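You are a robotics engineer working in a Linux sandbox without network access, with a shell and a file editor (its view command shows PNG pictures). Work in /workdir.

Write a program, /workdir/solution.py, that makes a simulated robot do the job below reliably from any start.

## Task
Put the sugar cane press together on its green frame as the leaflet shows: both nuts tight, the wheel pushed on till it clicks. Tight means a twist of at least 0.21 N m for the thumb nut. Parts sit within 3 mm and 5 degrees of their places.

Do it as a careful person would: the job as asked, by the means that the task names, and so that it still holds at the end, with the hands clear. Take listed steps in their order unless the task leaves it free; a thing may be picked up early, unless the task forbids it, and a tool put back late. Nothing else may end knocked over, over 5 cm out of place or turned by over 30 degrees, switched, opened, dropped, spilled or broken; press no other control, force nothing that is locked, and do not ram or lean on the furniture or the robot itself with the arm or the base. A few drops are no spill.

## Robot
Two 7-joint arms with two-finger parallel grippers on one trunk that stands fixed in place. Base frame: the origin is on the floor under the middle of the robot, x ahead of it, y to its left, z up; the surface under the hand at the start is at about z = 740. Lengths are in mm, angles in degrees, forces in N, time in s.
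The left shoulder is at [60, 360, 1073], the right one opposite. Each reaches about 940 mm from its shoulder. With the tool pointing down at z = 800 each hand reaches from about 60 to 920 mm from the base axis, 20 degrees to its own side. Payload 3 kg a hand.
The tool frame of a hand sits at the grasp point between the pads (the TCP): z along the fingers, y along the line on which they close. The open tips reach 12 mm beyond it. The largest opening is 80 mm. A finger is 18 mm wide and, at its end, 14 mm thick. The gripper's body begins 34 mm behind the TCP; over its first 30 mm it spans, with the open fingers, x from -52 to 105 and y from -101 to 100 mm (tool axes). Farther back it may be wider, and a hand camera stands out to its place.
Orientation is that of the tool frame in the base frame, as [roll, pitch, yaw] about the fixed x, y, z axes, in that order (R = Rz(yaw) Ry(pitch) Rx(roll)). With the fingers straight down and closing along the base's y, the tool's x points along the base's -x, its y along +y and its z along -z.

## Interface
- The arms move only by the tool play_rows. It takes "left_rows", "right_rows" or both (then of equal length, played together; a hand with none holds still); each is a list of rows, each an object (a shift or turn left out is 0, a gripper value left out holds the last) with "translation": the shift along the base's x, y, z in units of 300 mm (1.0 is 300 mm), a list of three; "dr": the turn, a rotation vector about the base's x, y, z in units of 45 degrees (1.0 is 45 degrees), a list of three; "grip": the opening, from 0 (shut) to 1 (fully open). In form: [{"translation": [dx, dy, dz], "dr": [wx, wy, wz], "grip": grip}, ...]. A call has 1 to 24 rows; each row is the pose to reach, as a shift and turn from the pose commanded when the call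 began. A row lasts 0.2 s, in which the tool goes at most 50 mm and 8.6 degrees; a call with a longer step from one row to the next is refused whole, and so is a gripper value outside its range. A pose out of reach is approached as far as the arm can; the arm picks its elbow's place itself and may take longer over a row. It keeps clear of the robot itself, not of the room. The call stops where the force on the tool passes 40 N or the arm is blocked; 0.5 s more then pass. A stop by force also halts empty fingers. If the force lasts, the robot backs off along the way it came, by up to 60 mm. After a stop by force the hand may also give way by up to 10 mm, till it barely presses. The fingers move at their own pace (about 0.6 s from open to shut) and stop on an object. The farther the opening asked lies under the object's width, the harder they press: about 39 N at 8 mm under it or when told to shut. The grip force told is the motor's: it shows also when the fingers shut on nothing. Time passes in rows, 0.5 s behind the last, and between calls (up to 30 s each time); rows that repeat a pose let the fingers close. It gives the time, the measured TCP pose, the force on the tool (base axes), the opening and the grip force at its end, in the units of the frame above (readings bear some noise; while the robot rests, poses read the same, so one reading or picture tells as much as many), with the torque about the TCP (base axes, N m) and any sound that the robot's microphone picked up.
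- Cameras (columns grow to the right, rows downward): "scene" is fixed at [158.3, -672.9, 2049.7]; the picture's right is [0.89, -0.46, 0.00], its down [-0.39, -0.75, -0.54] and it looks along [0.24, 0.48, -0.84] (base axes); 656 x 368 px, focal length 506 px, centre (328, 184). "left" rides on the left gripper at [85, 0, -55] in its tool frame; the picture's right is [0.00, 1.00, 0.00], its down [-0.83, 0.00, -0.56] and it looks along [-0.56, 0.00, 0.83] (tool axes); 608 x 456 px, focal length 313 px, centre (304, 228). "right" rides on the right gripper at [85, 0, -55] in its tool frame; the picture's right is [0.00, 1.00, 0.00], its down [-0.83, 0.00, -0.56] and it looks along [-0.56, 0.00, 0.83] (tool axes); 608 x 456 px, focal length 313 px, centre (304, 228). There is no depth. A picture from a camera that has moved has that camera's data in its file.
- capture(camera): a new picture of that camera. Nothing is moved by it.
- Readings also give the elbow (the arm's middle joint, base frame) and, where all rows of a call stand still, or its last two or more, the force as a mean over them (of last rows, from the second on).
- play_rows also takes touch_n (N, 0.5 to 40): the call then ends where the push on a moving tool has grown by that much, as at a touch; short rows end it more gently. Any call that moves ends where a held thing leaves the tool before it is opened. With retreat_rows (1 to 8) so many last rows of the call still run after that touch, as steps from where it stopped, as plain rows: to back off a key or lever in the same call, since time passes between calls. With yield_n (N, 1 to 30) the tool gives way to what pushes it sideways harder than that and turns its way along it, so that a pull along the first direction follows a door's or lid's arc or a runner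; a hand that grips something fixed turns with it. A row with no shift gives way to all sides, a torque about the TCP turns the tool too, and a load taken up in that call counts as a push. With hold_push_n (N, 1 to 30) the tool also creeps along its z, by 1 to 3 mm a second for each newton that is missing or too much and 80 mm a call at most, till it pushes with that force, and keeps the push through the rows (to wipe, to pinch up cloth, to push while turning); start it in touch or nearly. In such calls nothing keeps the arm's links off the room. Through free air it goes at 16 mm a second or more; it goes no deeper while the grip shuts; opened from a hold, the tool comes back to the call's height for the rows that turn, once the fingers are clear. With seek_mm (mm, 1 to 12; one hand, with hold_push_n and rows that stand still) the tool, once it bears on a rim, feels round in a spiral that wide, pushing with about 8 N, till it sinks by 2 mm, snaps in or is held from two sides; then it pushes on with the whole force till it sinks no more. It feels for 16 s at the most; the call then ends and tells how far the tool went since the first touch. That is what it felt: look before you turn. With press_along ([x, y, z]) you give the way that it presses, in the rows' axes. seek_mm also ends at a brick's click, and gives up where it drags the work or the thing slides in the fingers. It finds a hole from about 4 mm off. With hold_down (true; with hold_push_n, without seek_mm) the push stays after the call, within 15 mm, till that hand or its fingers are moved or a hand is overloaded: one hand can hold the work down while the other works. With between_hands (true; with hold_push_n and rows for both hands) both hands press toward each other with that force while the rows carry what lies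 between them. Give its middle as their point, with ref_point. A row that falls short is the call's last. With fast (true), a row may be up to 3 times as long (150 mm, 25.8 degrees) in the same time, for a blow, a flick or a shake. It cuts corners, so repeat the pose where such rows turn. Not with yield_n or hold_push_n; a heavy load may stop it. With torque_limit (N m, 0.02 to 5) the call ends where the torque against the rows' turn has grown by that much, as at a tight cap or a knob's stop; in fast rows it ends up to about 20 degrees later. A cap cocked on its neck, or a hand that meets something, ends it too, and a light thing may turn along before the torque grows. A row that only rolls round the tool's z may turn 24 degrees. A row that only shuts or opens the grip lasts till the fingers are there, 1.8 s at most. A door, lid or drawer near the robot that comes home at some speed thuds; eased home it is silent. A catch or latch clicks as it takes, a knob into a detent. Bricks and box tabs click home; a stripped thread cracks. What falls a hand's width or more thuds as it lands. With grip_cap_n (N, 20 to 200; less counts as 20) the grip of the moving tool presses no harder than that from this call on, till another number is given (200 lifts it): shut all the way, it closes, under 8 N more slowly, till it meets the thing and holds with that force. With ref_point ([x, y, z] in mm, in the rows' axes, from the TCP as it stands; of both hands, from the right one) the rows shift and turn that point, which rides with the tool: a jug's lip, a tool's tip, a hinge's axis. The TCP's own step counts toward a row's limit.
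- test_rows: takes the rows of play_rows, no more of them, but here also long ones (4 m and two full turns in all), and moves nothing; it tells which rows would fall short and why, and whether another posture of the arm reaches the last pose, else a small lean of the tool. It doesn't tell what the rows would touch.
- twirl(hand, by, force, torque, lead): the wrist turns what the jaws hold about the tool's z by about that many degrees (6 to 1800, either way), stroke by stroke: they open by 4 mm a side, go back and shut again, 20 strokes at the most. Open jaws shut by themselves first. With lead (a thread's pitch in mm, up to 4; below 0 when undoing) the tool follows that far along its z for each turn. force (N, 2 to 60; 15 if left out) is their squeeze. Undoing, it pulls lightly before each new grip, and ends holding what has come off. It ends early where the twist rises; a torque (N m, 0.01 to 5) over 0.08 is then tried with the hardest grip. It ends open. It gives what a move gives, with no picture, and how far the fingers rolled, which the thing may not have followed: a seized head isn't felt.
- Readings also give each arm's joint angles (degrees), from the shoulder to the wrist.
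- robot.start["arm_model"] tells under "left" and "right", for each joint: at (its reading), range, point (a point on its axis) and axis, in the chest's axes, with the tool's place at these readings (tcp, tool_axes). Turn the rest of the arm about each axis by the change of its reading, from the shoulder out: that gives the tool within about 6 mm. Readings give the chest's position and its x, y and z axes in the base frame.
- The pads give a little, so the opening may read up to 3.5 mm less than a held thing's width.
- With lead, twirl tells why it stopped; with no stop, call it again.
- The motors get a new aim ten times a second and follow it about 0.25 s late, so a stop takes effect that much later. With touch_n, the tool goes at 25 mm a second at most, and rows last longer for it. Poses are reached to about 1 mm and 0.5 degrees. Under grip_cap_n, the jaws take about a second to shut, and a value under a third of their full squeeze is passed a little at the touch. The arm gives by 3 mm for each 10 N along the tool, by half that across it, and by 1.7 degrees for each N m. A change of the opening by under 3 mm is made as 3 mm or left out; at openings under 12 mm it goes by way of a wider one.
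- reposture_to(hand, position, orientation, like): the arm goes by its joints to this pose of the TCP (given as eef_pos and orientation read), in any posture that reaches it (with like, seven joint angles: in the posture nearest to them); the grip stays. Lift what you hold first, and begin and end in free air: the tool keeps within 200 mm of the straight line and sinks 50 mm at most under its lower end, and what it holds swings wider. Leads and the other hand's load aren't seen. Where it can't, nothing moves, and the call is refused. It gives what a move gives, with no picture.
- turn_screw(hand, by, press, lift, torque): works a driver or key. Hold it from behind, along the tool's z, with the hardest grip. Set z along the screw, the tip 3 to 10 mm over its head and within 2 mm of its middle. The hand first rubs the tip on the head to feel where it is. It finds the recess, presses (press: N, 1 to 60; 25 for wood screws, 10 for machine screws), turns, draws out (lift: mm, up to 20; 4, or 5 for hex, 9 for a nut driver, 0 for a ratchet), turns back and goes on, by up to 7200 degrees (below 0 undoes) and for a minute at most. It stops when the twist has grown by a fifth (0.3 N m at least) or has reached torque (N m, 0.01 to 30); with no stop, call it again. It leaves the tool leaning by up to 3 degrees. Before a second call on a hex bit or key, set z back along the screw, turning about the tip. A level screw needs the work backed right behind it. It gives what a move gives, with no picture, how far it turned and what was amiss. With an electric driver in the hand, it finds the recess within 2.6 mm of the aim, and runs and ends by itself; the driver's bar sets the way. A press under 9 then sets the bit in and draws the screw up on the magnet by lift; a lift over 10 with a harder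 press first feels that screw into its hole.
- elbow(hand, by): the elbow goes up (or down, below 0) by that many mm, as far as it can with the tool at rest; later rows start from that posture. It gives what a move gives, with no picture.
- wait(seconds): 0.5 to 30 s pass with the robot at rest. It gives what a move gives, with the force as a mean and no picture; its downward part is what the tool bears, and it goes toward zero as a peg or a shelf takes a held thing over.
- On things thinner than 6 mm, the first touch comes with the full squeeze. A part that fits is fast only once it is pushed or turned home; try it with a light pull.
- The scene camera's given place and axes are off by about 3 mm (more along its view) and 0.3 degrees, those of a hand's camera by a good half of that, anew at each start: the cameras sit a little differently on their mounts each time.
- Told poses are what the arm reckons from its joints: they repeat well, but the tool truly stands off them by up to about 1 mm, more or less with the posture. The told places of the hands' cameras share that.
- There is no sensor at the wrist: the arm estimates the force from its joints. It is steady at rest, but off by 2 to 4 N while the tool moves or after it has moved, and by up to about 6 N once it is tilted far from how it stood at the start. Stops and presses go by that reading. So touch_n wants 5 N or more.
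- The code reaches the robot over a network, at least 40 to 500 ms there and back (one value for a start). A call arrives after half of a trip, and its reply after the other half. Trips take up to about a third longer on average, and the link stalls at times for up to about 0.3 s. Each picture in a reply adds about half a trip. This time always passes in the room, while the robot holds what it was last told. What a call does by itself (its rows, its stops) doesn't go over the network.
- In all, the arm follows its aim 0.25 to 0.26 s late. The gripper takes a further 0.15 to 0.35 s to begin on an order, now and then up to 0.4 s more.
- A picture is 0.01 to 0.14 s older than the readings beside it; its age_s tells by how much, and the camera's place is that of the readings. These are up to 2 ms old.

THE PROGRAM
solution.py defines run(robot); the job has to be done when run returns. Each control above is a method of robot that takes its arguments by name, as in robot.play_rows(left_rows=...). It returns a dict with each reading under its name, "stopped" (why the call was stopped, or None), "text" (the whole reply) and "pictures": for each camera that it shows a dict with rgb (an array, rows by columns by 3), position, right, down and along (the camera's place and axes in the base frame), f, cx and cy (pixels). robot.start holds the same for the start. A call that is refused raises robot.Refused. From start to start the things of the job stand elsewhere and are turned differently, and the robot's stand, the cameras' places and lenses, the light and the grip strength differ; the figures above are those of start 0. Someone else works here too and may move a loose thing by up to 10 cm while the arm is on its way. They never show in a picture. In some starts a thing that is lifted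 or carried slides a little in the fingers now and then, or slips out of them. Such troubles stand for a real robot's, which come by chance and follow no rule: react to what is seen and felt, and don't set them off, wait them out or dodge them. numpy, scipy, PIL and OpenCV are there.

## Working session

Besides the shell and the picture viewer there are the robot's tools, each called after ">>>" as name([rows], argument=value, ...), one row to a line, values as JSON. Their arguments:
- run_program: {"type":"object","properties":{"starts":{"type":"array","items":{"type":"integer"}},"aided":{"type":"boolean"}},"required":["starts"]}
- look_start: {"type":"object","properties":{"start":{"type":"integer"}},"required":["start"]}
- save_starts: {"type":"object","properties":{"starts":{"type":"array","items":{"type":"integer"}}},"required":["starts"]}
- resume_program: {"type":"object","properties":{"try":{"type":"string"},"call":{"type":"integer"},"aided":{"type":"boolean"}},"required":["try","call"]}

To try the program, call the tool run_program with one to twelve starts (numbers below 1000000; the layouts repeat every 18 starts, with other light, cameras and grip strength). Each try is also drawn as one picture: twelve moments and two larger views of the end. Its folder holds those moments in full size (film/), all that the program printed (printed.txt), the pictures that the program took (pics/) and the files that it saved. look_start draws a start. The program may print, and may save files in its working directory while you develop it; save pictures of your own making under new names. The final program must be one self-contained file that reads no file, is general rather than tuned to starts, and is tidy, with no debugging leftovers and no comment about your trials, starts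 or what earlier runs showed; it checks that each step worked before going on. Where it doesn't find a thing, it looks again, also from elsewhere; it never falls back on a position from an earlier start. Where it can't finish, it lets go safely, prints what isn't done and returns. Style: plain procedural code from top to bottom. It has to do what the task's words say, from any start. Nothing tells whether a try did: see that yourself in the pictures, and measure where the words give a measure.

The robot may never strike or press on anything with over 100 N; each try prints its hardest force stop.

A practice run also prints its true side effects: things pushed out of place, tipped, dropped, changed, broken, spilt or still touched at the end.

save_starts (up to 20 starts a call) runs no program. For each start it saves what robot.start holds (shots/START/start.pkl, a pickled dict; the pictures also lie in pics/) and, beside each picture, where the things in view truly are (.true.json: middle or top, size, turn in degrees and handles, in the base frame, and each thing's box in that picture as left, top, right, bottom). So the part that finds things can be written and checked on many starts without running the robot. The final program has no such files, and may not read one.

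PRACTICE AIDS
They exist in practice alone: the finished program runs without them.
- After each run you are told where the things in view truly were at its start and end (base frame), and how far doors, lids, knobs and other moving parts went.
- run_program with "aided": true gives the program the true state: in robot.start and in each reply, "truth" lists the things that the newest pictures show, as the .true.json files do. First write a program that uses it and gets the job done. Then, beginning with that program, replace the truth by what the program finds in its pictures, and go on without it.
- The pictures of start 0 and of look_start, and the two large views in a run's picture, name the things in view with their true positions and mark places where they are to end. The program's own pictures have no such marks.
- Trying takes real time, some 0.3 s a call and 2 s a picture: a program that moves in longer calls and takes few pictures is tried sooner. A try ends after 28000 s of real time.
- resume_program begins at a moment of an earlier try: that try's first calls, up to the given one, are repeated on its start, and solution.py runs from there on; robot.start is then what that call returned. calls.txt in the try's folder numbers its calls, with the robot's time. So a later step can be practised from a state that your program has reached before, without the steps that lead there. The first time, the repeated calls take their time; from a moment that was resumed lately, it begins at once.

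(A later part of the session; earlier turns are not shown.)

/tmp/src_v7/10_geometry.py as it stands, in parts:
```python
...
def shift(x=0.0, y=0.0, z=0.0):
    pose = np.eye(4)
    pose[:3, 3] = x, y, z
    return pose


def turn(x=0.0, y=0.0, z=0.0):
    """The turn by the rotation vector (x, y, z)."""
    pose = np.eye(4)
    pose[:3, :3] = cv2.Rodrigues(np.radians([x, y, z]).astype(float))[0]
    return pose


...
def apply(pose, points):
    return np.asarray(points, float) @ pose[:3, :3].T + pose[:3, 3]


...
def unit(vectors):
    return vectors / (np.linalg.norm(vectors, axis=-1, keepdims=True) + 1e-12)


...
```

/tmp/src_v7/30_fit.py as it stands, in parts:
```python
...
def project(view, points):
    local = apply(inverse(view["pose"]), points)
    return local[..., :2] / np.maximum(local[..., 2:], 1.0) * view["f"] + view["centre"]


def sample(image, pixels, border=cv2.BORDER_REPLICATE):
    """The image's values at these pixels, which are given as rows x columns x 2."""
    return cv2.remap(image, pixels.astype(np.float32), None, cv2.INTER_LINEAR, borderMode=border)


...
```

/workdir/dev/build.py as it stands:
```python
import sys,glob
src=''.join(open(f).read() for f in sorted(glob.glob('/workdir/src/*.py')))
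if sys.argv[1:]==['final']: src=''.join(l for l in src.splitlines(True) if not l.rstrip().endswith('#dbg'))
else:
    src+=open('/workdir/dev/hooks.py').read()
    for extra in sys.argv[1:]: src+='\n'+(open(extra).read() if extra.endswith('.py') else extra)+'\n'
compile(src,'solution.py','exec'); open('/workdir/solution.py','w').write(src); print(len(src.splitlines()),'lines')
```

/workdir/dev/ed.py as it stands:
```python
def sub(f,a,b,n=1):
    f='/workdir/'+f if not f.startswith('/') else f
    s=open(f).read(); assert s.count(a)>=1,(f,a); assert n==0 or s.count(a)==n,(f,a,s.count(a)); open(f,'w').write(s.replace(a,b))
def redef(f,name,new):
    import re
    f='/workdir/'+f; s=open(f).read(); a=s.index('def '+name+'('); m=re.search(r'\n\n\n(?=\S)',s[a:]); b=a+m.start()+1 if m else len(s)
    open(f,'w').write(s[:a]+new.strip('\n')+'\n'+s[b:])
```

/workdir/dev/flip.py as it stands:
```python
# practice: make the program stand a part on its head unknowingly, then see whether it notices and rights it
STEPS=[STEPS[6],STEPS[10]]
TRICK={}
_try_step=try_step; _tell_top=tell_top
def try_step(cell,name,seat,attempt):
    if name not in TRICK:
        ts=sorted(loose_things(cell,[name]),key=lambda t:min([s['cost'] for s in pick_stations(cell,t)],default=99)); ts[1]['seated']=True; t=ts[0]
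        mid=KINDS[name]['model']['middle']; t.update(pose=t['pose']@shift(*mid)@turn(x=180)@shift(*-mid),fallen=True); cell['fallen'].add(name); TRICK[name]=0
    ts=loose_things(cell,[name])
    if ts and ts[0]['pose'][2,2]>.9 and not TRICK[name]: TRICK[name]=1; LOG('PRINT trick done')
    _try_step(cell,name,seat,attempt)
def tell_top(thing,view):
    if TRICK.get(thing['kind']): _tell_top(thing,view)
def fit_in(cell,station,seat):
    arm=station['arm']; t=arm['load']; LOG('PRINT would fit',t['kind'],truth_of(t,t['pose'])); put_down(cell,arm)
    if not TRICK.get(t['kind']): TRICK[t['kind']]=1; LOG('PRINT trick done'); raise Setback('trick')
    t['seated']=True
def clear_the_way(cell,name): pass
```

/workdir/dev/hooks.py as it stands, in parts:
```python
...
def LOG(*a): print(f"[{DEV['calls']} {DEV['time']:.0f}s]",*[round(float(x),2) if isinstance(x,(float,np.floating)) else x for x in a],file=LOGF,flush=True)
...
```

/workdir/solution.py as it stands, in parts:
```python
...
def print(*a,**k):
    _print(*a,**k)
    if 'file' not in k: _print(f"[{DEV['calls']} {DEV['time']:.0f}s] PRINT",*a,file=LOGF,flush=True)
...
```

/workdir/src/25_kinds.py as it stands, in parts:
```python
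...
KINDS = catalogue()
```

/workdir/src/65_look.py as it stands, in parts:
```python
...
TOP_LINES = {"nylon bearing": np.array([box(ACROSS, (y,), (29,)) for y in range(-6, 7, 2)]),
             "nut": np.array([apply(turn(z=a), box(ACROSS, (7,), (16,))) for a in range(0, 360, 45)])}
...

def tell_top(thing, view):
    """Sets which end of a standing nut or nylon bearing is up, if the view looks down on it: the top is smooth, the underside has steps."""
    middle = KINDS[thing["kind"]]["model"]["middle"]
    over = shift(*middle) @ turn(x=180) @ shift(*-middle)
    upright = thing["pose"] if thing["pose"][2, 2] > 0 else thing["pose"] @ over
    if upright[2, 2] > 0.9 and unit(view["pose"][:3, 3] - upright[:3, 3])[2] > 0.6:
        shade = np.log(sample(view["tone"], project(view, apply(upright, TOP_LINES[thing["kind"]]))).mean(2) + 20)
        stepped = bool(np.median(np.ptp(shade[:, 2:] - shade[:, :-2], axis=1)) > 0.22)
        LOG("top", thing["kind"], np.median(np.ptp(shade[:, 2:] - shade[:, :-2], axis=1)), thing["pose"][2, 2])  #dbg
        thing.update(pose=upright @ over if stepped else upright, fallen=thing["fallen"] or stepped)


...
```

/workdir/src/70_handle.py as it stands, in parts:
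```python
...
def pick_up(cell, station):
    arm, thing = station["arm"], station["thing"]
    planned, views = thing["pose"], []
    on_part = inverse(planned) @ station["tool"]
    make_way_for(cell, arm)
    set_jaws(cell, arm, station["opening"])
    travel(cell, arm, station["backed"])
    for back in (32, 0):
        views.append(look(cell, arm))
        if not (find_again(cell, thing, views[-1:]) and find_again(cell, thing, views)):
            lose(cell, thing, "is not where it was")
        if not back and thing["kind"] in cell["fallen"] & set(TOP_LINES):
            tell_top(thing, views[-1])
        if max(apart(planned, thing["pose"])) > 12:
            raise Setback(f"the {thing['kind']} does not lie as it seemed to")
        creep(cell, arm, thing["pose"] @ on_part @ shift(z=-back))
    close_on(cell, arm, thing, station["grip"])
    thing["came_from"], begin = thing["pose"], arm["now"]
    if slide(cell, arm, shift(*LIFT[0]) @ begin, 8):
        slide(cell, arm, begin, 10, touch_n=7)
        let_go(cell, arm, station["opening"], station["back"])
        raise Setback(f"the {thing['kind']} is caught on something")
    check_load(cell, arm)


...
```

```bash
cd /workdir && cut -c1-170 runs/031_start127/log.txt | grep -v "found \|way \|   frame" | sed -n 16,120p; sed -n 160,257p src/55_plan.py
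```

```text
[54 167s] PLAN nylon bearing r#10 c1.8 o14 b110 t0 > r#10 c2.6 o14 b110 t0 cpu89
[60 186s]   again nylon bearing [ 1.  -0.9  0.  -0.  -0.1 -1. ] 0.64 true[-1.3  0.2  1.7] tilt180
[60 186s]   again nylon bearing [ 0.   0.  -0.  -0.  -0.1  0. ] 0.63 true[-1.3  0.2  1.7] tilt180
[62 192s]   again nylon bearing [-1.3  1.4 -2.1  0.1  0.1  0. ] 0.46 true[ 0.  -1.3  3.9] tilt180
[62 192s]   again nylon bearing [ 0.3 -0.3  0.3  0.1 -0.1 -0.4] 0.54 true[-0.2 -0.9  3.5] tilt180
[62 192s] top nylon bearing 0.46 1.0
[62 192s] PRINT Setback: the nylon bearing does not lie as it seemed to.
[62 192s] PLAN nylon bearing r#147 c3.3 o14 b110 t0 HAND l#10 c2.4 o14 b110 t0 cpu101
[67 212s]   again nylon bearing [ 0.4 -1.5  2.  -0.4  0.1  0.4] 0.67 true[-0.6  0.7  1.6] tilt180
[67 212s]   again nylon bearing [-0.1 -0.1  0.2 -0.  -0.1 -0. ] 0.67 true[-0.5  0.7  1.3] tilt180
[69 218s]   again nylon bearing [-0.   0.6  0.4  0.3 -0.3 -0.1] 0.52 true[-0.5  0.   0.9] tilt180
[69 218s]   again nylon bearing [-0.6 -1.   1.1 -0.2 -0.1 -0.2] 0.53 true[ 0.1  1.  -0.1] tilt180
[69 218s] top nylon bearing 0.29 -1.0
[73 225s]   hold nylon bearing [-0.  0. -0.  0.  0.  0.] 0.39 true[ 0.6  1.2 -0.7] tilt180
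[84 242s]   hold nylon bearing [-0.9 -0.1  0.5 -0.   0.1 -0.1] 0.56 true[0.4 0.4 0.6] tilt90
[86 248s]   hold nylon bearing [ 0.  0.  0.  0. -0. -0.] 0.58 true[0.4 0.5 0.7] tilt90
[93 263s]   hold nylon bearing [-0.1  0.1 -1.  -0.2  0.2  0.4] 0.62 true[ 0.3 -0.6  0.9] tilt90
[94 269s] PRINT would fit nylon bearing true[ 0.3 -0.6  0.9] tilt90
[107 290s]   hold nylon bearing [ 0.7 -0.1 -0.6  0.1 -0.2 -0.2] 0.75 true[ 0.4 -1.4 -0.1] tilt1
[109 298s]  ! play_rows left {'touch_n': 5} stopped in row 11 (left hand): the force on the tool changed by as much as was asked; the commanded pose now lies on the row's
[112 302s]   again nylon bearing [ 0.2 -0.3  1.9  0.1 -0.   0.6] 0.81 true[ 0.4 -1.4 -0.4] tilt0
[112 302s] PLAN nut r#19 c5.1 o14 b110 t0 HAND l#0 c2.5 o14 b110 t0 cpu128
[118 327s]   again nut [1.8 1.1 4.  1.2 0.5 0.1] 0.5 true[-0.6 -0.5 -2.6] tilt0
[118 327s]   again nut [ 0.4 -0.7  1.7  0.3  0.1  0. ] 0.55 true[-1.   0.2 -4.3] tilt0
[120 332s]   again nut [ 0.  -0.7  1.  -1.5 -0.6  0.5] 0.51 true[-1.1  1.1 -5.3] tilt0
[120 332s]   again nut [ 0.   0.6 -0.4  0.4 -0.2 -0.1] 0.52 true[-1.1  0.5 -4.9] tilt0
[124 340s]   hold nut [-0.6 -0.  -0.6  0.   0.3  0. ] 0.38 true[-1.2  0.9 -5.4] tilt1
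[135 359s]   hold nut [ 0.  0.  0.  0. -0. -0.] 0.33 true[-0.2  5.8  0.6] tilt90
[137 366s]   hold nut [ 0.  0.  0.  0. -0. -0.] 0.34 true[0.6 5.8 0.5] tilt90
[144 383s]   hold nut [-0.2  0.  -0.5  0.  -0.2  0. ] 0.35 true[-0.2  5.5  1.1] tilt90
[145 390s] PRINT would fit nut true[-0.2  5.5  1.1] tilt90
[154 406s]   hold nut [ 0.  0. -0.  0. -0.  0.] 0.34 true[-0.9 -0.6  6.3] tilt179
[159 419s]   again nut [-1.2  1.5 -1.   0.   0.   0.4] 0.6 true[ 0.9 -1.3  3. ] tilt180
[159 419s] PRINT trick done
[159 419s] PRINT Setback: trick.
[159 419s] PLAN nut l#1 c4.0 o14 b110 t0 > l#1 c2.5 o14 b110 t0 cpu150
[161 422s]   again nut [ 0.3 -0.2 -1.1  0.   0.  -0.1] 0.68 true[ 0.6 -1.1  4. ] tilt180
[161 422s]   again nut [ 0.3 -0.1 -0.8  0.   0.  -0. ] 0.71 true[ 0.3 -0.9  4.8] tilt180
[163 427s]   again nut [ 0.  -0.1 -0.2  0.   0.   0.1] 0.59 true[ 0.3 -0.8  5. ] tilt180
[163 427s]   again nut [ 0.1  0.  -0.2  0.   0.  -0.2] 0.66 true[ 0.2 -0.8  5.1] tilt180
[163 427s] top nut 0.73 1.0
[163 427s] PRINT Setback: the nut does not lie as it seemed to.
[163 427s] PRINT Setback: the nut is out of reach.
[172 455s]   again plain roller [ 0.2 -0.3 -0.2  0.  -0.   0.3] 0.52 true[ 0.8 -0.   1.4] tilt90
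[172 455s]   again drive roller [-0.3 -0.2  0.1  0.1 -0.   0.1] 0.47 true[ 0.6 -0.3  1.2] tilt90
[172 455s]   again rest [ 0.1 -0.2  0.4  0.   0.   0. ] 0.51 true[-0.1 -1.2  0.8] tilt0
[172 455s]   again bronze bearing [ 0.9  0.2  0.5 -0.4  0.   1.2] 0.58 true[-0.3 -0.3  1.7] tilt0
[172 455s] RUMMAGE nut [229.7 255.9   0.2] up [-0.  0.  1.] 0.63 true[-0.4 -0.7  1.8] tilt180 5s
[172 455s] PLAN nut l#0 c5.4 o14 b110 t3 > l#0 c4.5 o14 b110 t0 cpu171
[175 467s]   again nut [-1.1  0.1 -2.9 -0.1 -0.6 -0.3] 0.68 true[ 0.8 -0.8  4.7] tilt180
[175 467s]   again nut [ 0.5 -0.1 -1.1 -0.2 -0.6 -0.1] 0.71 true[ 0.3 -0.7  5.8] tilt180
[177 473s]   again nut [-0.2 -0.   0.9 -0.2 -1.1  0. ] 0.57 true[ 0.7 -0.7  4.9] tilt180
[177 473s]   again nut [ 0.3  0.  -0.4 -0.  -0.3 -0.3] 0.63 true[ 0.4 -0.7  5.2] tilt180
[177 473s] top nut 0.56 1.0
[177 473s] PRINT Setback: the nut does not lie as it seemed to.
[177 473s] PRINT Setback: the nut is out of reach.
[188 504s]   again plain roller [ 0.1  0.5 -0.   0.1  0.   0.1] 0.48 true[ 0.7 -0.6  1.4] tilt90
[188 504s]   again drive roller [ 0.  -0.   0.1 -0.  -0.  -0.1] 0.48 true[ 0.6 -0.3  1.1] tilt90
[188 504s]   again rest [-0.1  0.2 -0.3  0.1  0.1  0. ] 0.49 true[ 0.  -1.3  1.1] tilt0
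[188 504s]   again bronze bearing [ 0.2 -0.6 -0.1 -0.2  0.1  0.2] 0.57 true[-0.5  0.3  1.8] tilt0
[188 504s] RUMMAGE nut [230.2 256.2   0.1] up [-0.  0.  1.] 0.63 true[-0.7 -0.7  1.9] tilt180 5s
[188 504s] PLAN nut l#1 c7.2 o14 b110 t2 > l#1 c6.5 o14 b110 t0 cpu193
[191 516s]   again nut [-1.2  0.4 -2.6 -0.2 -0.3 -0.3] 0.69 true[ 0.5 -1.1  4.5] tilt180
[191 516s]   again nut [ 0.3 -0.3 -0.9 -0.2 -0.3 -0.2] 0.7 true[ 0.2 -0.9  5.4] tilt180
[193 522s]   again nut [-0.3  0.6  0.8  0.1 -0.4 -0.1] 0.55 true[ 0.5 -1.5  4.6] tilt180
[193 522s]   again nut [ 0.4 -0.6 -0.6 -0.6 -0.3 -0.4] 0.62 true[ 0.2 -0.9  5.3] tilt180
[193 522s] top nut 0.67 1.0
[193 522s] PRINT Setback: the nut does not lie as it seemed to.
[193 522s] PRINT Setback: the nut is out of reach.
[202 552s]   again plain roller [ 0.1 -0.4  0.2 -0.1  0.  -0.1] 0.55 true[ 0.6 -0.2  1.2] tilt90
[202 552s]   again drive roller [ 0.2  0.2 -0.4  0.1  0.   0.1] 0.48 true[ 0.3 -0.5  1.5] tilt90
[202 552s]   again rest [ 0.3  0.  -0.1 -0.  -0.1 -0. ] 0.57 true[-0.3 -1.4  1.2] tilt0
[202 552s]   again bronze bearing [-0.2  0.8  0.3 -0.1 -0.2 -0.3] 0.55 true[-0.2 -0.6  1.5] tilt0
[202 552s] RUMMAGE nut [231.8 256.8   0.8] up [0.1 0.  1. ] 0.61 true[-1.1 -1.3  1.3] tilt180 6s
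[202 552s] PLAN nut l#13 c3.3 o14 b110 t9 ASIDE l#13 c13.5 o14 b110 t15 cpu238
[206 588s]   again nut [-1.8 -1.1 -2.1 -0.3  0.4 -0.3] 0.55 true[ 0.6 -0.2  3.4] tilt180
[206 588s]   again nut [ 0.2  0.  -1.2 -0.5  0.8 -0.3] 0.59 true[ 0.3 -0.3  4.5] tilt180
[208 594s]   again nut [ 0.3  0.  -1.2 -0.6  2.1  0. ] 0.5 true[-0.3 -0.4  5.8] tilt180
[208 594s]   again nut [-0.6 -0.2  0.3 -0.8  1.7 -0. ] 0.6 true[ 0.  -0.4  5.5] tilt180
[208 594s] top nut 0.55 1.0
[208 594s] PRINT Setback: the nut does not lie as it seemed to.
[208 594s] PRINT Setback: the nut is out of reach.
[219 627s]   again plain roller [ 0.  -0.1 -0.1  0.  -0.   0.1] 0.52 true[ 0.6 -0.1  1.4] tilt90
[219 627s]   again drive roller [-0.1 -0.1  0.1 -0.  -0.  -0.1] 0.48 true[ 0.4 -0.3  1.4] tilt90
[219 627s]   again rest [-0.1 -0.2  0.2 -0.1  0.1  0. ] 0.52 true[-0.1 -1.2  1. ] tilt0
[219 627s]   again bronze bearing [ 0.3 -0.5 -0.4 -0.2 -0.   0.3] 0.56 true[-0.5 -0.1  1.9] tilt0
[219 627s] RUMMAGE nut [231.8 256.3   0.8] up [0.1 0.  1. ] 0.59 true[-1.1 -1.   1.3] tilt180 12s
[219 627s] PLAN nut l#6 c3.7 o14 b110 t9 ASIDE l#6 c13.5 o14 b110 t15 cpu291
[223 664s]   again nut [-1.8 -0.6 -2.   0.   0.4 -0.2] 0.56 true[ 0.6 -0.3  3.3] tilt180
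[223 664s]   again nut [ 0.2  0.1 -1.1 -0.2  0.6 -0.1] 0.59 true[ 0.3 -0.4  4.4] tilt180
[225 669s]   again nut [ 0.5 -0.1 -1.4 -0.4  2.6 -0. ] 0.52 true[-0.5 -0.4  5.8] tilt180
[225 669s]   again nut [-0.8  0.   0.3 -0.4  2.  -0.5] 0.58 true[-0.  -0.5  5.5] tilt180
[225 669s] top nut 0.59 1.0
[225 669s] PRINT Setback: the nut does not lie as it seemed to.
[225 669s] PRINT Setback: the nut is out of reach.
[236 703s]   again plain roller [-0.5  0.3 -0.1  0.1  0.  -0. ] 0.51 true[ 1.  -0.4  1.5] tilt90
[236 703s]   again drive roller [-0.3  0.2  0.2 -0.3  0.  -0.1] 0.49 true[ 0.7 -0.6  1.2] tilt90
[236 703s]   again rest [-0.3  0.1 -0.1  0.   0.1  0. ] 0.49 true[ 0.1 -1.3  1.2] tilt0
[236 703s]   again bronze bearing [-0.3 -0.   0.1 -0.3  0.1  0. ] 0.56 true[-0.3 -0.3  1.8] tilt0
[236 703s] RUMMAGE nut [229.7 256.3   0.3] up [-0.  0.  1.] 0.61 true[-0.4 -0.9  1.7] tilt180 6s
[236 703s] PLAN nut l#0 c9.5 o14 b110 t3 > l#0 c8.5 o14 b110 t0 cpu315
[239 716s]   again nut [-0.9 -0.2 -2.9 -0.3 -0.7 -0.1] 0.66 true[ 0.7 -0.8  4.6] tilt180
[239 716s]   again nut [ 0.5 -0.2 -1.1 -0.3 -0.6 -0.1] 0.69 true[ 0.2 -0.7  5.7] tilt180
[241 722s]   again nut [-0.5 -0.2  0.6 -0.3 -0.7 -0.2] 0.58 true[ 0.8 -0.5  5.1] tilt180
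[241 722s]   again nut [ 0.7 -0.1 -0.7 -0.7 -0.3 -0.6] 0.62 true[ 0.1 -0.5  5.8] tilt180


def places_for(cell, thing):
    """Lists of places where the part may be put down, one list for each way in which it may lie there: as it usually does;
    the guard on either face; a small fallen part also on its side or its head."""
    what = KINDS[thing["kind"]]
    if "roller" in thing["kind"]:
        return [free_cradles(cell, thing) + free_places(cell, thing, resting(what["model"]))]
    if thing["kind"] == "guard":
        return [[(place, cost + more) for lie, more in zip(what["rests"], (0, 3)) for place, cost in free_places(cell, thing, lie)]]
    lies = what["falls"] if thing["fallen"] and what["model"]["radius"] < 40 else what["rests"][:1]
    return [free_places(cell, thing, lie) for lie in lies]


def tipped_up(model, place, slant):
    """The pose of a thing that is tipped up from this place by this turn about its own axes, its lowest corner staying down."""
    before, after = apply(place, model["corners"]), apply(place @ turn(*slant), model["corners"])
    foot = after[:, 2].argmin()
    return shift(*np.r_[before[foot, :2], before[:, 2].min()] - after[foot]) @ place @ turn(*slant)


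def put_stations(cell, thing, places, ways):
    """The ways to put the thing down by one of these grips, level or aslant, so that it comes to rest at one of these places."""
    what, found = KINDS[thing["kind"]], []
    for slant in what["slants"][:None if thing["fallen"] or thing["kind"] == "guard" else 1]:
        lets = [(tipped_up(what["model"], place, slant), cost + 3 * slant.any()) for place, cost in places]
        rests = {id(let): place for (let, _), (place, _) in zip(lets, places)}
        found += [dict(station, rest=rests[id(station["place"])]) for station in stations(cell, thing, lets, LIFT, ways)]
    return found


def park_plan(cell, thing, lies=4):
    """The best way to put the thing down elsewhere, so that it can be taken from there when its turn comes: by a grip that
    fits it, by one from its top that lets it be stood up, or by any. So many of the ways in which it can lie are tried."""
    picks = list(cheapest(pick_stations(cell, thing)).values())[:60 if thing["fallen"] or thing["kind"] == "guard" else 8]
    later, seat = at_its_turn(cell, thing)
    puts = cheapest(seat_stations(later, thing, seat))
    ways, later_ways = [pick["grip"] for pick in picks], [put["grip"] for put in list(puts.values())[:4]]
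    from_top = [way for way in KINDS[thing["kind"]]["grips"] + KINDS[thing["kind"]]["spare"] if thing["fallen"] and way["pose"][2, 2] < -0.6]
    for places in places_for(cell, thing)[:lies] if picks else []:
        onward = [s for s in stations(later, thing, places, LIFT, later_ways) if (s["arm"]["hand"], s["grip"]["number"]) in puts]
        for other_ways in (from_top, ways):
            if not onward or thing["kind"] == "guard":
                onward += [dict(s, cost=s["cost"] + 6) for s in stations(later, thing, places, LIFT, other_ways)]
        places = [(place, cost + min(s["cost"] for s in onward if s["place"] is place))
                  for place, cost in places if any(s["place"] is place for s in onward)]
        plan = direct_plan(picks, put_stations(cell, thing, places, ways))
        if plan:
            return dict(plan, aside=True)
    return None


def at_its_turn(cell, thing):
    """The cell as it will be when this part's turn comes, and the part's seat."""
    earlier = STEPS[:PARTS.index(thing["kind"])]
    things = [other for other in cell["things"] if other is thing or other["kind"] not in dict(earlier)]
    things += [dict(kind=name, pose=cell["frame"]["pose"] @ seat) for name, seat in earlier]
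    return dict(cell, things=things), dict(STEPS)[thing["kind"]]


def seat_plan(cell, things, seat):
    """The best way to get one of these like things into the seat."""
    picks, puts = [pick for thing in things for pick in pick_stations(cell, thing)], seat_stations(cell, things[0], seat)
    return direct_plan(picks, puts) or handover_plan(cell, picks, puts)


def lies_badly(cell, thing):
    """Whether a part lies in the way of the work, or will be hard to get at when its turn comes."""
    x, y, _ = apply(inverse(cell["frame"]["pose"]) @ thing["pose"], KINDS[thing["kind"]]["model"]["skin"]).T
    if ((np.abs(x + 33) < 80) & (np.abs(y) < 70)).any():
        return True
    later, seat = at_its_turn(cell, thing)
    plan = seat_plan(later, [thing], seat)
    return not plan or plan["pick"]["cost"] > AWKWARD or ("meeting" in plan and thing["kind"] != "guard")


def freeing_plan(cell, thing, seat):
    """For a part that can't be fitted from where it lies: the way to move a loose part that keeps the hands from its seat
    or from it, or else to move the part itself."""
    for spot, ways_in in (((cell["frame"]["pose"] @ seat)[:3, 3], lambda room: seat_stations(room, thing, seat)),
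                          (thing["pose"][:3, 3], lambda room: pick_stations(room, thing))):
        near = sorted((other for other in loose_things(cell, PARTS) if other is not thing), key=lambda other: np.linalg.norm(other["pose"][:3, 3] - spot))
        things = cell["things"]
        for blocker in [] if ways_in(cell) else near[:4]:
            things = [other for other in things if other is not blocker]
            if ways_in(dict(cell, things=things)):
                return park_plan(dict(cell, keep_free=[spot]), blocker)
    return park_plan(cell, thing)


def held_plan(cell, arm, seat=None):
    """The best way to seat the part as the hand now holds it or, without a seat, to put it down: if need be, as it hangs."""
    thing, ways = arm["load"], [dict(arm["grip"], pose=inverse(arm["hold"]))]
    if seat is not None:
        return best_plan(put for put in seat_stations(cell, thing, seat, ways) if put["arm"] is arm)
    hanging = free_places(cell, thing, resting(KINDS[thing["kind"]]["model"], thing["pose"]))
    places = sum(places_for(cell, thing), [(thing["came_from"], 10 * thing["fallen"])] + [(place, cost + 15) for place, cost in hanging])
    return best_plan(put for put in put_stations(cell, thing, places, ways) if put["arm"] is arm)
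```

```bash
cd /workdir && python - <<'E'
exec(open('dev/ed.py').read())
redef('src/65_look.py','tell_top','''
def tell_top(cell, thing, view):
    """Sets which end of a standing nut or nylon bearing is up, if the view looks down on it: the top is smooth, the underside has steps."""
    model = KINDS[thing["kind"]]["model"]
    flipped = thing["pose"] @ shift(*model["middle"]) @ turn(x=180) @ shift(*-model["middle"])
    upright = thing["pose"] if thing["pose"][2, 2] > 0 else flipped
    if upright[2, 2] > 0.9 and unit(view["pose"][:3, 3] - upright[:3, 3])[2] > 0.6:
        shade = np.log(sample(view["tone"], project(view, apply(upright, TOP_LINES[thing["kind"]]))).mean(2) + 20)
        stepped = np.median(np.ptp(shade[:, 2:] - shade[:, :-2], axis=1)) > 0.22
        LOG("top", thing["kind"], np.median(np.ptp(shade[:, 2:] - shade[:, :-2], axis=1)), thing["pose"][2, 2])  #dbg
        if stepped != (upright is flipped):
            sunk = cell["table"]["z"] - apply(flipped, model["corners"])[:, 2].min()
            thing.update(pose=shift(z=max(sunk, 0)) @ flipped, fallen=True)
''')
sub('src/70_handle.py','tell_top(thing, views[-1])','tell_top(cell, thing, views[-1])')
sub('dev/flip.py','def tell_top(thing,view):','def tell_top(cell,thing,view):')
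sub('dev/flip.py','_tell_top(thing,view)','_tell_top(cell,thing,view)')
E
grep -rn "tell_top" dev/*.py | grep -v flip.py; python dev/build.py dev/flip.py "STEPS=STEPS[1:]"
```

```text
2102 lines
```

>>> run_program(starts=[127], aided=true)

```text
start 127: the program ran to its end; ended at 275 s after 110 calls; force stops 0; side effects: none; picture: runs/032_start127/film.png
truly, at the start (base frame, mm): juice pan middle [392.0, 219.0, 755.0], turned -15.0 degrees; strainer middle [379.0, 431.0, 758.0], turned 124.0 degrees; plain roller middle [553.0, 274.0, 776.0], turned -91.0 degrees; drive roller middle [631.0, 260.0, 776.0], turned -91.0 degrees; bronze bearing middle [662.0, 45.0, 764.0], turned 91.0 degrees; nylon bearing middle [571.0, -146.0, 755.0], turned 155.0 degrees; bronze bearing middle [317.0, -72.0, 764.0], turned -11.0 degrees; nylon bearing middle [331.0, -146.0, 755.0], turned 97.0 degrees; finger guard middle [677.0, -186.0, 753.0], turned 89.0 degrees; top plate middle [311.0, -362.0, 754.0], turned -97.0 degrees; thumb nut middle [609.0, 96.0, 748.0], turned 175.0 degrees; thumb nut middle [313.0, -17.0, 748.0], turned 77.0 degrees; hand wheel middle [468.0, -347.0, 772.0], turned -60.0 degrees; roller rest middle [591.0, 257.0, 759.0], turned -91.0 degrees; guard stand middle [605.0, -287.0, 754.0], turned -92.0 degrees
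truly, at the end (base frame, mm): juice pan middle [392.0, 219.0, 755.0], turned -15.0 degrees; strainer middle [379.0, 431.0, 758.0], turned 124.0 degrees; plain roller middle [553.0, 274.0, 776.0], turned -91.0 degrees; drive roller middle [631.0, 260.0, 776.0], turned -91.0 degrees; bronze bearing middle [662.0, 45.0, 764.0], turned 91.0 degrees; nylon bearing middle [571.0, -146.0, 755.0], turned 155.0 degrees; bronze bearing middle [317.0, -72.0, 764.0], turned -11.0 degrees; nylon bearing middle [331.0, -146.0, 755.0], turned 97.0 degrees; finger guard middle [677.0, -186.0, 753.0], turned 89.0 degrees; top plate middle [311.0, -362.0, 754.0], turned -97.0 degrees; thumb nut middle [609.0, 96.0, 748.0], turned 175.0 degrees; thumb nut middle [324.0, 96.0, 748.0], turned 48.0 degrees; hand wheel middle [468.0, -347.0, 772.0], turned -60.0 degrees
Setback: trick.
Setback: the nut does not lie as it seemed to.
All parts of the press are in their places.
```

```bash
cd /workdir && cut -c1-170 runs/032_start127/log.txt | grep "PRINT\|PLAN\|top nut"; cp -r src /tmp/src_v8; python dev/build.py final && grep -n "LOG\|dbg\|EXTRA\|CHECKPOINT" solution.py; python -m pyflakes solution.py 2>&1 | head; python - <<'E'
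import ast,re
s=open('/workdir/solution.py').read(); t=ast.parse(s)
names=[n.name for n in t.body if isinstance(n,(ast.FunctionDef,ast.ClassDef))]
for n in t.body:
    if isinstance(n,ast.Assign):
        for x in ast.walk(n.targets[0]):
            if isinstance(x,ast.Name): names.append(x.id)
print('unused',[n for n in set(names) if len(re.findall(r'\b'+n+r'\b',s))<2])
print('dups',[n for n in set(names) if names.count(n)>1])
import builtins
for f in t.body:
    if isinstance(f,ast.FunctionDef):
        st={x.id for x in ast.walk(f) if isinstance(x,ast.Name) and isinstance(x.ctx,ast.Store)}|{a.arg for x in ast.walk(f) if isinstance(x,ast.arguments) for a in x.args+x.kwonlyargs+[y for y in (x.vararg,x.kwarg) if y]}|{x.name for x in ast.walk(f) if isinstance(x,(ast.FunctionDef,ast.ExceptHandler)) and x is not f and x.name}
        ld={x.id for x in ast.walk(f) if isinstance(x,ast.Name) and isinstance(x.ctx,ast.Load)}
        un=st-ld-{'_'}
        if un: print(f.name,'unused',un)
        und=ld-st-set(names)-set(dir(builtins))-{'np','cv2'}
        if und: print(f.name,'undefined?',und)
print(max(len(l) for l in s.splitlines()), sum(len(l)>140 for l in s.splitlines()))
E
head -30 solution.py
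```

```text
[12 21s] PLAN nut r#19 c5.1 o14 b110 t0 HAND l#0 c2.5 o14 b110 t0 cpu48
[43 120s] PRINT would fit nut true[0.4 5.3 0.8] tilt90
[57 150s] PRINT trick done
[57 150s] PRINT Setback: trick.
[57 150s] PLAN nut l#1 c3.8 o14 b110 t0 > l#1 c2.5 o14 b110 t0 cpu68
[61 159s] top nut 0.74 1.0
[61 159s] PRINT Setback: the nut does not lie as it seemed to.
[61 159s] PLAN nut l#26 c5.0 o14 b110 t0 HAND r#0 c2.8 o14 b110 t0 cpu81
[67 182s] top nut 0.67 -1.0
[93 239s] PRINT would fit nut true[0.5 0.5 0.1] tilt61
[110 275s] PRINT All parts of the press are in their places.
1973 lines
python3.13: No module named pyflakes
unused ['heading', 'run']
dups []
turn_vector undefined? {'Rotation'}
box undefined? {'itertools'}
planes_of undefined? {'ConvexHull'}
hull_edges undefined? {'ConvexHull'}
hull_skin undefined? {'ConvexHull'}
shape undefined? {'ConvexHull'}
kind undefined? {'ConvexHull'}
read_arm undefined? {'Rotation'}
solve_arm undefined? {'Rotation'}
hand_blocks undefined? {'functools'}
make_view undefined? {'Rotation'}
grips undefined? {'itertools'}
hand_skin undefined? {'functools'}
room_of undefined? {'cKDTree'}
joined undefined? {'itertools'}
low_route undefined? {'itertools'}
stations undefined? {'itertools'}
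free_places undefined? {'cKDTree'}
told_pose undefined? {'Rotation'}
swing undefined? {'Rotation'}
163 20
import functools
import itertools

import cv2
import numpy as np
from scipy.spatial import ConvexHull, cKDTree
from scipy.spatial.transform import Rotation


# ---------------------------------------------------------------- poses (4 x 4 matrices, mm and degrees)

def shift(x=0.0, y=0.0, z=0.0):
    pose = np.eye(4)
    pose[:3, 3] = x, y, z
    return pose


def turn(x=0.0, y=0.0, z=0.0):
    """The turn by the rotation vector (x, y, z)."""
    pose = np.eye(4)
    pose[:3, :3] = cv2.Rodrigues(np.radians([x, y, z]).astype(float))[0]
    return pose


def inverse(pose):
    back = np.eye(4)
    back[:3, :3] = pose[:3, :3].T
    back[:3, 3] = -pose[:3, :3].T @ pose[:3, 3]
    return back
```

```bash
cd /workdir && grep -n "heading" src/*.py dev/hooks.py | head; cat src/35_search.py src/40_arm.py
```

```text
src/10_geometry.py:45:def heading(pose):
src/25_kinds.py:23:def headings(what, rest, step):
src/25_kinds.py:24:    """The headings, so many degrees apart, that tell a thing lying like this from itself."""
src/35_search.py:113:    """Tries the ways that the thing can lie, at all headings, round about the spot. Gives the poses, the best first."""
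src/35_search.py:123:        for yaw in np.arange(-30, 31, turn_step) if what["faces_robot"] else headings(what, rest, turn_step):
src/55_plan.py:147:    while len(places) < 5 * len(headings(what, rest, 45)) and costs.min() < np.inf:
src/55_plan.py:149:        places += [(shift(*spot) @ turn(z=yaw) @ rest, costs.min()) for yaw in headings(what, rest, 45)]


# ---------------------------------------------------------------- finding things on the table

RELIEF_CELL = 4.0


def ramp(values, low, high):
    return ((values - low) / (high - low)).clip(0, 1)


def colour_maps(view, bare):
    """Maps of the materials' colours, judged against the table's, which is the commonest one of the bare pixels."""
    logs = np.log(cv2.GaussianBlur(view["rgb"].astype(np.float32), (0, 0), 1.0) + 6)
    tint = np.dstack([logs[..., 0] - logs[..., 1], logs[..., 2] - logs[..., 1]])
    bare = bare if bare.mean() > 0.05 else view["blind"] == 0
    tints, lights = tint[bare][::13], logs[bare][::13].mean(1)
    table = np.median(tints, axis=0)
    for width in (0.05, 0.04, 0.03, 0.03):
        weights = np.exp(-((tints - table) ** 2).sum(1) / width ** 2) + 1e-12
        table = weights @ tints / weights.sum()
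    warm, blue = np.moveaxis(tint - table, 2, 0)
    light = logs.mean(2) - weights @ lights / weights.sum()
    red, green, yellow = ramp(warm, 0.3, 0.5) * ramp(blue, -0.4, -0.2), ramp(-warm, 0.15, 0.3), ramp(-blue, 0.25, 0.5)
    plain, glare = (1 - red) * (1 - green), ramp(view["rgb"][..., 1].astype(np.float32), 235, 250)
    return dict(red=red, green=green, brass=np.maximum(yellow * plain, 0.6 * glare),
                wood=ramp(warm, 0.06, 0.14) * (1 - red) * ramp(blue, -0.7, -0.45),
                pale=ramp(blue, 0.02, 0.08) * plain, dark=ramp(-light, 0.3, 0.7) * plain * (1 - yellow))


def edge_directions(view):
    across, down = (cv2.Sobel(view["tone"], cv2.CV_32F, dx, 1 - dx) / 4 for dx in (1, 0))
    xx, yy, xy = (across ** 2).sum(2), (down ** 2).sum(2), (across * down).sum(2)
    return np.dstack([xx - yy, 2 * xy]) / (xx + yy + 20 ** 2)[..., None]


def models_of(things):
    return [(KINDS[thing["kind"]]["model"], thing["pose"]) for thing in things]


def unexplained(view, known, table):
    """The view, with maps of its colours, its edges, and the pixels on the table that neither fingers nor known things cover."""
    top = box(*(np.linspace(low, high, 30) for low, high in zip(table["low"], table["high"])), (table["z"],))
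    covered = view["blind"] | 1 - silhouette(view, [top[apply(inverse(view["pose"]), top)[:, 2] > 30]], np.eye(4), 0)
    for model, pose in models_of(known):
        if in_front(view, model, pose):
            covered |= silhouette(view, model["pieces"], pose, 2)
    return dict(view, free=(1 - covered).astype(np.float32), colours=colour_maps(view, covered == 0), directions=edge_directions(view))


def in_front(view, model, pose):
    return apply(inverse(view["pose"]) @ pose, model["middle"])[2] > model["radius"] / 2


def without_known_edges(view, known):
    """The view, blind along the edges of the known things."""
    blind, models = view["blind"].copy(), models_of(known)
    for k, (model, pose) in enumerate(models):
        if in_front(view, model, pose):
            points, tangents = visible_edges(model, pose, view, models[:k] + models[k + 1:])
            ends = np.stack([project(view, apply(pose, points + side * 1.5 * tangents)) for side in BOTH], axis=1)
            cv2.polylines(blind, list(ends.round().astype(np.int32)), False, 1, 2)
    return dict(view, blind=blind)


def with_relief(table, known):
    """The table, with a map of how high these things stand on it."""
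    size = (np.subtract(table["high"], table["low"]) / RELIEF_CELL).astype(int)
    heights = np.zeros(size[::-1], np.float32)
    for model, pose in models_of(known):
        points = apply(pose, model["skin"])
        columns, rows = ((points[:, :2] - table["low"]) / RELIEF_CELL).round().astype(int).clip(0, size - 1).T
        np.maximum.at(heights, (rows, columns), points[:, 2] - table["z"])
    return dict(table, relief=cv2.morphologyEx(heights, cv2.MORPH_CLOSE, np.ones((3, 3))))


def ground(table, points):
    """The height of the table's relief under points, which are given as rows x columns x 3."""
    return table["z"] + sample(table["relief"], (points[..., :2] - table["low"]) / RELIEF_CELL)


def shown_by(views, point):
    """The views that have this point in an uncovered part of the picture, the nearest first."""
    good = [v for v in views if sample(v["free"], project(v, point)[None, None] + [[(0, 0), (8, 0), (-8, 0), (0, 8), (0, -8)]],
                                       cv2.BORDER_CONSTANT).max() > 0]
    return sorted(good, key=lambda v: np.linalg.norm(v["pose"][:3, 3] - point))


def likely_spots(what, views, table, count):
    """The places on the table that have most of this kind's colour about them."""
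    model = what["model"]
    xs, ys = (np.arange(low + 15, high - 15, 4.0) for low, high in zip(table["low"], table["high"]))
    plane = np.dstack(np.meshgrid(xs, ys, indexing="ij"))
    plane = np.dstack([plane, ground(table, plane) + min(apply(what["rests"][0], model["middle"])[2], 30)])
    total = sum(sample(np.dstack([v["colours"][what["colour"]] * v["free"], v["free"]]), project(v, plane), cv2.BORDER_CONSTANT)
                for v in views) + np.zeros(plane[..., :2].shape, np.float32)
    near, around = (cv2.GaussianBlur(total[..., 0] / (total[..., 1] + 0.3), (0, 0), min(model["radius"], 110) / k) for k in (12, 4))
    merit = near - around * (model["radius"] < 40)
    spots = []
    while len(spots) < count and merit.max() > 0.05:
        i, j = np.unravel_index(merit.argmax(), merit.shape)
        spots.append(plane[i, j])
        merit[np.linalg.norm(plane - plane[i, j], axis=2) < min(0.8 * model["radius"], 65)] = 0
    return spots


def scan_offsets(model):
    step, count = np.clip(model["radius"] / 10, 2.5, 10), max(6, int(model["radius"] / 17))
    return np.arange(-count, count + 1) * step


def scan(what, views, spot, table, rests):
    """Tries the ways that the thing can lie, at all headings, round about the spot. Gives the poses, the best first."""
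    model, steps = dict(what["model"], edges=thinned(what["model"]["edges"], 400)), scan_offsets(what["model"])
    grid, turn_step, maps, found = box(steps, steps, (0,)), np.clip(700 / model["radius"], 3, 15), [], []
    for view in views:
        blur = 0.5 * (steps[1] - steps[0]) * view["f"] / np.linalg.norm(view["pose"][:3, 3] - spot)
        directions = cv2.GaussianBlur(view["directions"] * view["free"][..., None], (0, 0), blur) * max(1, blur / 1.3)
        maps.append([np.dstack([directions, view["free"]])]
                    + [np.dstack([view["colours"][colour] * view["free"], view["free"]]) for colour, _ in what["paint"]])
    for rest in rests:
        tries = []
        for yaw in np.arange(-30, 31, turn_step) if what["faces_robot"] else headings(what, rest, turn_step):
            pose = shift(spot[0], spot[1], table["z"]) @ turn(z=yaw) @ rest
            skin = apply(pose, thinned(model["skin"], 40)) + grid[:, None]
            offsets = np.c_[grid[:, :2], np.sort(ground(table, skin) - skin[..., 2])[:, -4].clip(0)]
            sums = np.zeros((len(maps[0]), len(offsets), 2))
            for view, (edge_map, *paint_maps) in zip(views, maps):
                points, tangents = (thinned(rows, 90) for rows in visible_edges(model, shift(*np.median(offsets, 0)) @ pose, view))
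                if len(points):
                    along = unit(project(view, apply(pose, points + tangents)) - project(view, apply(pose, points)))
                    seen = sample(edge_map, project(view, apply(pose, points) + offsets[:, None]), cv2.BORDER_CONSTANT)
                    agree = seen[..., 0] * (along[:, 1] ** 2 - along[:, 0] ** 2) - seen[..., 1] * 2 * along[:, 0] * along[:, 1]
                    sums[0] += np.c_[agree.mean(1), seen[..., 2].mean(1)]
                for k, (paint_map, (_, places)) in enumerate(zip(paint_maps, what["paint"])):
                    sums[k + 1] += sample(paint_map, project(view, apply(pose, places) + offsets[:, None]), cv2.BORDER_CONSTANT).mean(1)
            means = sums[..., 0] / (sums[..., 1] + 0.3)
            merit = means[0] + 0.5 * means[1:].mean(0)
            tries.append((merit.max(), shift(*offsets[merit.argmax()]) @ pose))
        found += sorted(tries, key=lambda entry: -entry[0])[:3 if len(rests) < 12 else 1]
    return [pose for _, pose in sorted(found, key=lambda entry: -entry[0])]


def colour_share(what, pose, views):
    """How well the colours that the views show at this pose agree with the kind's (0 to 1)."""
    shares = []
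    for colour, places in what["paint"]:
        total = sum(sample(np.dstack([v["colours"][colour] * v["free"], v["free"]]), project(v, apply(pose, places))[None],
                           cv2.BORDER_CONSTANT)[0].mean(0) for v in views)
        shares.append(total[0] / (total[1] + 0.1))
    return min(shares)


def lying_freedom(play, off):
    """How far a thing that lies on the table may be off its pose, along and about the base's axes."""
    return np.array([off, off, play, play, play, off])


def offer_for(name, pose, share, views):
    """A pose that has been fitted for a thing of this kind, with its merit by edges and colours."""
    return dict(kind=name, pose=pose, merit=share * ramp(colour_share(KINDS[name], pose, views), 0.1, 0.5), seated=False, fallen=False)


def offers_at(name, spot, views, known, table, rests, play):
    """The likeliest ways in which a thing of this kind may lie near the spot."""
    what, near = KINDS[name], shown_by(views, spot)[:3]
    model = dict(what["model"], edges=thinned(what["model"]["edges"], 900))
    reaches = (8, 6, 4, 3, 2, 1.5) if model["radius"] > 40 else (3, 3, 2, 1.5)
    return [offer_for(name, *fit(model, pose, near, lying_freedom(play, 10), reaches, models_of(known)), near)
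            for pose in (scan(what, near, spot, table, rests)[:min(3 * len(rests), 20)] if near else [])]


def offers_about(offer, views, known):
    """Fits that begin a little off this offer."""
    model, near = KINDS[offer["kind"]]["model"], shown_by(views, offer["pose"][:3, 3])[:4]
    guesses = [shift(x, y) @ turn(z=yaw) for x, y, yaw in box((0, 4, -4), (0, 4, -4), (0, 4, -4))]
    fits = [fit(model, offer["pose"], near, lying_freedom(10, 10), (6, 4, 3, 2, 1.5), models_of(known), None, guess) for guess in guesses]
    return [offer_for(offer["kind"], pose, share, near) for pose, share in fits if share]


def search(names, views, known, table):
    """Looks all over the table for things of these kinds, one for each name, lying as usual. Gives those that it finds."""
    views, table, offers = [unexplained(view, known, table) for view in views], with_relief(table, []), []
    for name in sorted(set(names)):
        for spot in likely_spots(KINDS[name], views, table, len(names) + 3):
            offers += offers_at(name, spot, views, known, table, KINDS[name]["rests"], KINDS[name]["play"])
    found, wanted = [], list(names)
    for offer in sorted(offers, key=lambda offer: -offer["merit"]):
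        if offer["merit"] > 0.3 and offer["kind"] in wanted and not any(overlap(offer, other, -1) for other in found + known):
            wanted.remove(offer["kind"])
            found.append(offer)
    return found + (search(wanted, views, known + found, table) if found and wanted else [])


def any_lies(what):
    """Poses with every side of the thing upward, about 20 degrees apart."""
    ups = []
    for tilt in range(0, 181, 20):
        for yaw in np.linspace(0, 360, 1 + int(18 * np.sin(np.radians(tilt))), endpoint=False):
            tip = turn(x=tilt) @ turn(z=yaw)
            if all(up[2, :3] @ same[:3, :3] @ tip[2, :3] < 0.975 for up in ups for same in what["alike"]):
                ups.append(tip)
    return [resting(what["model"], tip) for tip in ups]


def rummage(name, views, known, table, lost_at, least_merit):
    """Looks for a fallen part, which may lie in any way and on other things. Gives it, if it finds it."""
    what, flat, heaped = KINDS[name], with_relief(table, []), with_relief(table, known)
    same_colour = [thing for thing in known if KINDS[thing["kind"]]["colour"] == what["colour"]]
    spots = [(spot, surface) for covers, surface in ((known, flat), (same_colour, heaped))
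             for spot in likely_spots(what, [unexplained(view, covers, table) for view in views], surface, 3)]
    steps = np.arange(-4, 5) * scan_offsets(what["model"])[-1] * 2
    tiles = np.array([tile + lost_at for tile in box(steps, steps, (0,)) if np.linalg.norm(tile) < 150])
    tiles[:, 2] = ground(with_relief(table, same_colour), tiles[None])[0]
    spots += [(tile, heaped) for tile in tiles if tile[2] > table["z"] + 3 or np.allclose(tile[:2], lost_at[:2])]
    views, best = [unexplained(without_known_edges(view, known), [], table) for view in views], dict(merit=0.2)
    for rests, count in ((what["falls"], len(spots)), (any_lies(what), 3)):
        merits = []
        for spot, surface in spots[:count]:
            offers = [credited(offer, views, known, heaped) for offer in offers_at(name, spot, views, known, surface, rests, 10)]
            merits.append(max([offer["merit"] for offer in offers], default=0))
            best = max([best, *offers], key=lambda offer: offer["merit"])
            LOGOFFER(spot, offers)  #dbg
        if best["merit"] > 0.6:
            break
        spots = [spots[k] for k in np.argsort(merits)[::-1]]
    for _ in range(2 * ("pose" in best)):
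        best = max([best] + [credited(offer, views, known, heaped) for offer in offers_about(best, views, known)], key=lambda offer: offer["merit"])
    return [best] if best["merit"] > least_merit else []


def credited(thing, views, known, table):
    """An offer for a fallen part, its merit cut to what can be believed: to nothing if the part would float or be inside
    something, to less if it would be upside down or if little of it would show."""
    (model, pose), = models_of([thing])
    skin = apply(pose, model["skin"])
    sunk, afloat = table["z"] - skin[:, 2].min(), (skin[:, 2] - ground(table, skin[None])[0]).min()
    if sunk > 8 or afloat > 6 or any(overlap(thing, other, 1.5) for other in known):
        return dict(thing, merit=0.0)
    upright = max(rest[2, :3] @ same[:3, :3] @ pose[2, :3] for rest in KINDS[thing["kind"]]["rests"] for same in KINDS[thing["kind"]]["alike"])
    shown = sum(sight(model, pose, view, models_of(known)) for view in shown_by(views, apply(pose, model["middle"]))[:3])
    belief = (0.9 + 0.1 * upright) * (1 - max(sunk - 3, 0) / 25) * ramp(np.float64(shown), 0.4, 1.5)
    return dict(thing, pose=shift(z=max(sunk - 1, 0)) @ pose, merit=thing["merit"] * belief, fallen=True)


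def sight(model, pose, view, others):
    """The share that the view shows of those of the model's edges that face it."""
    everywhere = dict(view, f=view["f"] / 20, blind=0 * view["blind"])
    return in_front(view, model, pose) and len(visible_edges(model, pose, view, others)[0]) / (len(visible_edges(model, pose, everywhere)[0]) + 1)


def overlap(one, other, depth):
    """Whether two things would be in one another, deeper than so many mm."""
    (model, pose), (other_model, other_pose) = sorted(models_of([one, other]), key=lambda entry: entry[0]["radius"])
    if depth < 0 and {one["kind"], other["kind"]} <= {"pan", "strainer"}:
        return np.linalg.norm(pose[:2, 3] - other_pose[:2, 3]) < 60
    points = apply(inverse(other_pose) @ pose, thinned(model["skin"], 300))
    return np.mean(depth_in(other_model["solids"], points) > depth) > 0.15


# ---------------------------------------------------------------- the arms' kinematics

def read_arm(start, hand):
    """The arm's joints in the base frame, at the readings of the start."""
    model, chest = start["arm_model"][hand], shift(*start["chest position"])
    chest[:3, :3] = np.transpose(start["chest axes"])
    tool = shift(*model["tcp"])
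    tool[:3, :3] = Rotation.from_matrix(np.transpose(model["tool_axes"])).as_matrix()
    low, high = np.transpose(model["range"])
    return dict(hand=hand, side=1 if hand == "left" else -1, at=np.array(model["at"]), low=low, high=high, points=apply(chest, model["point"]),
                axes=unit(np.array(model["axis"]) @ chest[:3, :3].T), tool=chest @ tool)


def arm_chain(arm, postures):
    """For each posture (a row of seven angles): the joints' points, the joints' axes and the tool's pose."""
    moved = np.tile(np.eye(4), (len(postures), 1, 1))
    points, axes = np.empty((2, len(postures), 7, 3))
    for j, (point, axis) in enumerate(zip(arm["points"], arm["axes"])):
        points[:, j], axes[:, j] = moved[:, :3, :3] @ point + moved[:, :3, 3], moved[:, :3, :3] @ axis
        angle, spin = np.radians(postures[:, j] - arm["at"][j])[:, None, None], np.zeros((4, 4))
        spin[:3, :3] = np.cross(np.eye(3), axis)
        spin[:3, 3] = np.cross(point, axis)
        moved = moved @ (np.eye(4) + np.sin(angle) * spin + (1 - np.cos(angle)) * spin @ spin)
    return points, axes, moved @ arm["tool"]


def strain(arm, postures):
    """How awkward the postures are (near the joints' ends, elbow swung out), and its slope per degree."""
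    half = (arm["high"] - arm["low"]) / 2
    out, swing = (postures - arm["low"]) / half - 1, np.array([0.3, 0, 1, 0, 0.15, 0, 0]) / 90 ** 2
    return (2 * out ** 8 + swing * postures ** 2).sum(1), 16 * out ** 7 / half + 2 * swing * postures


def solve_arm(arm, targets, postures, rounds=30, relax=300.0):
    """From these postures on, finds postures that reach the targets. Gives them, and which of them do reach."""
    for k in range(rounds + 1):
        points, axes, tools = arm_chain(arm, postures)
        twist = Rotation.from_matrix(targets[:, :3, :3] @ tools[:, :3, :3].transpose(0, 2, 1)).as_rotvec()
        miss = np.c_[targets[:, :3, 3] - tools[:, :3, 3], 200 * twist]
        if k == rounds:
            return postures, np.linalg.norm(miss, axis=1) < 1.5
        rates = np.radians(np.concatenate([np.cross(axes, tools[:, None, :3, 3] - points), 200 * axes], axis=2))
        ease = (-relax * (k < rounds - 4) * strain(arm, postures)[1]).clip(-8, 8)
        rest = miss - np.einsum("nji,nj->ni", rates, ease)
        step = ease + (rates @ np.linalg.solve(rates.transpose(0, 2, 1) @ rates + 0.02 * np.eye(6), rest[..., None]))[..., 0]
        step /= np.maximum(1, np.abs(step).max(1, keepdims=True) / 25)
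        postures = (postures + step).clip(arm["low"] + 3, arm["high"] - 3)
```

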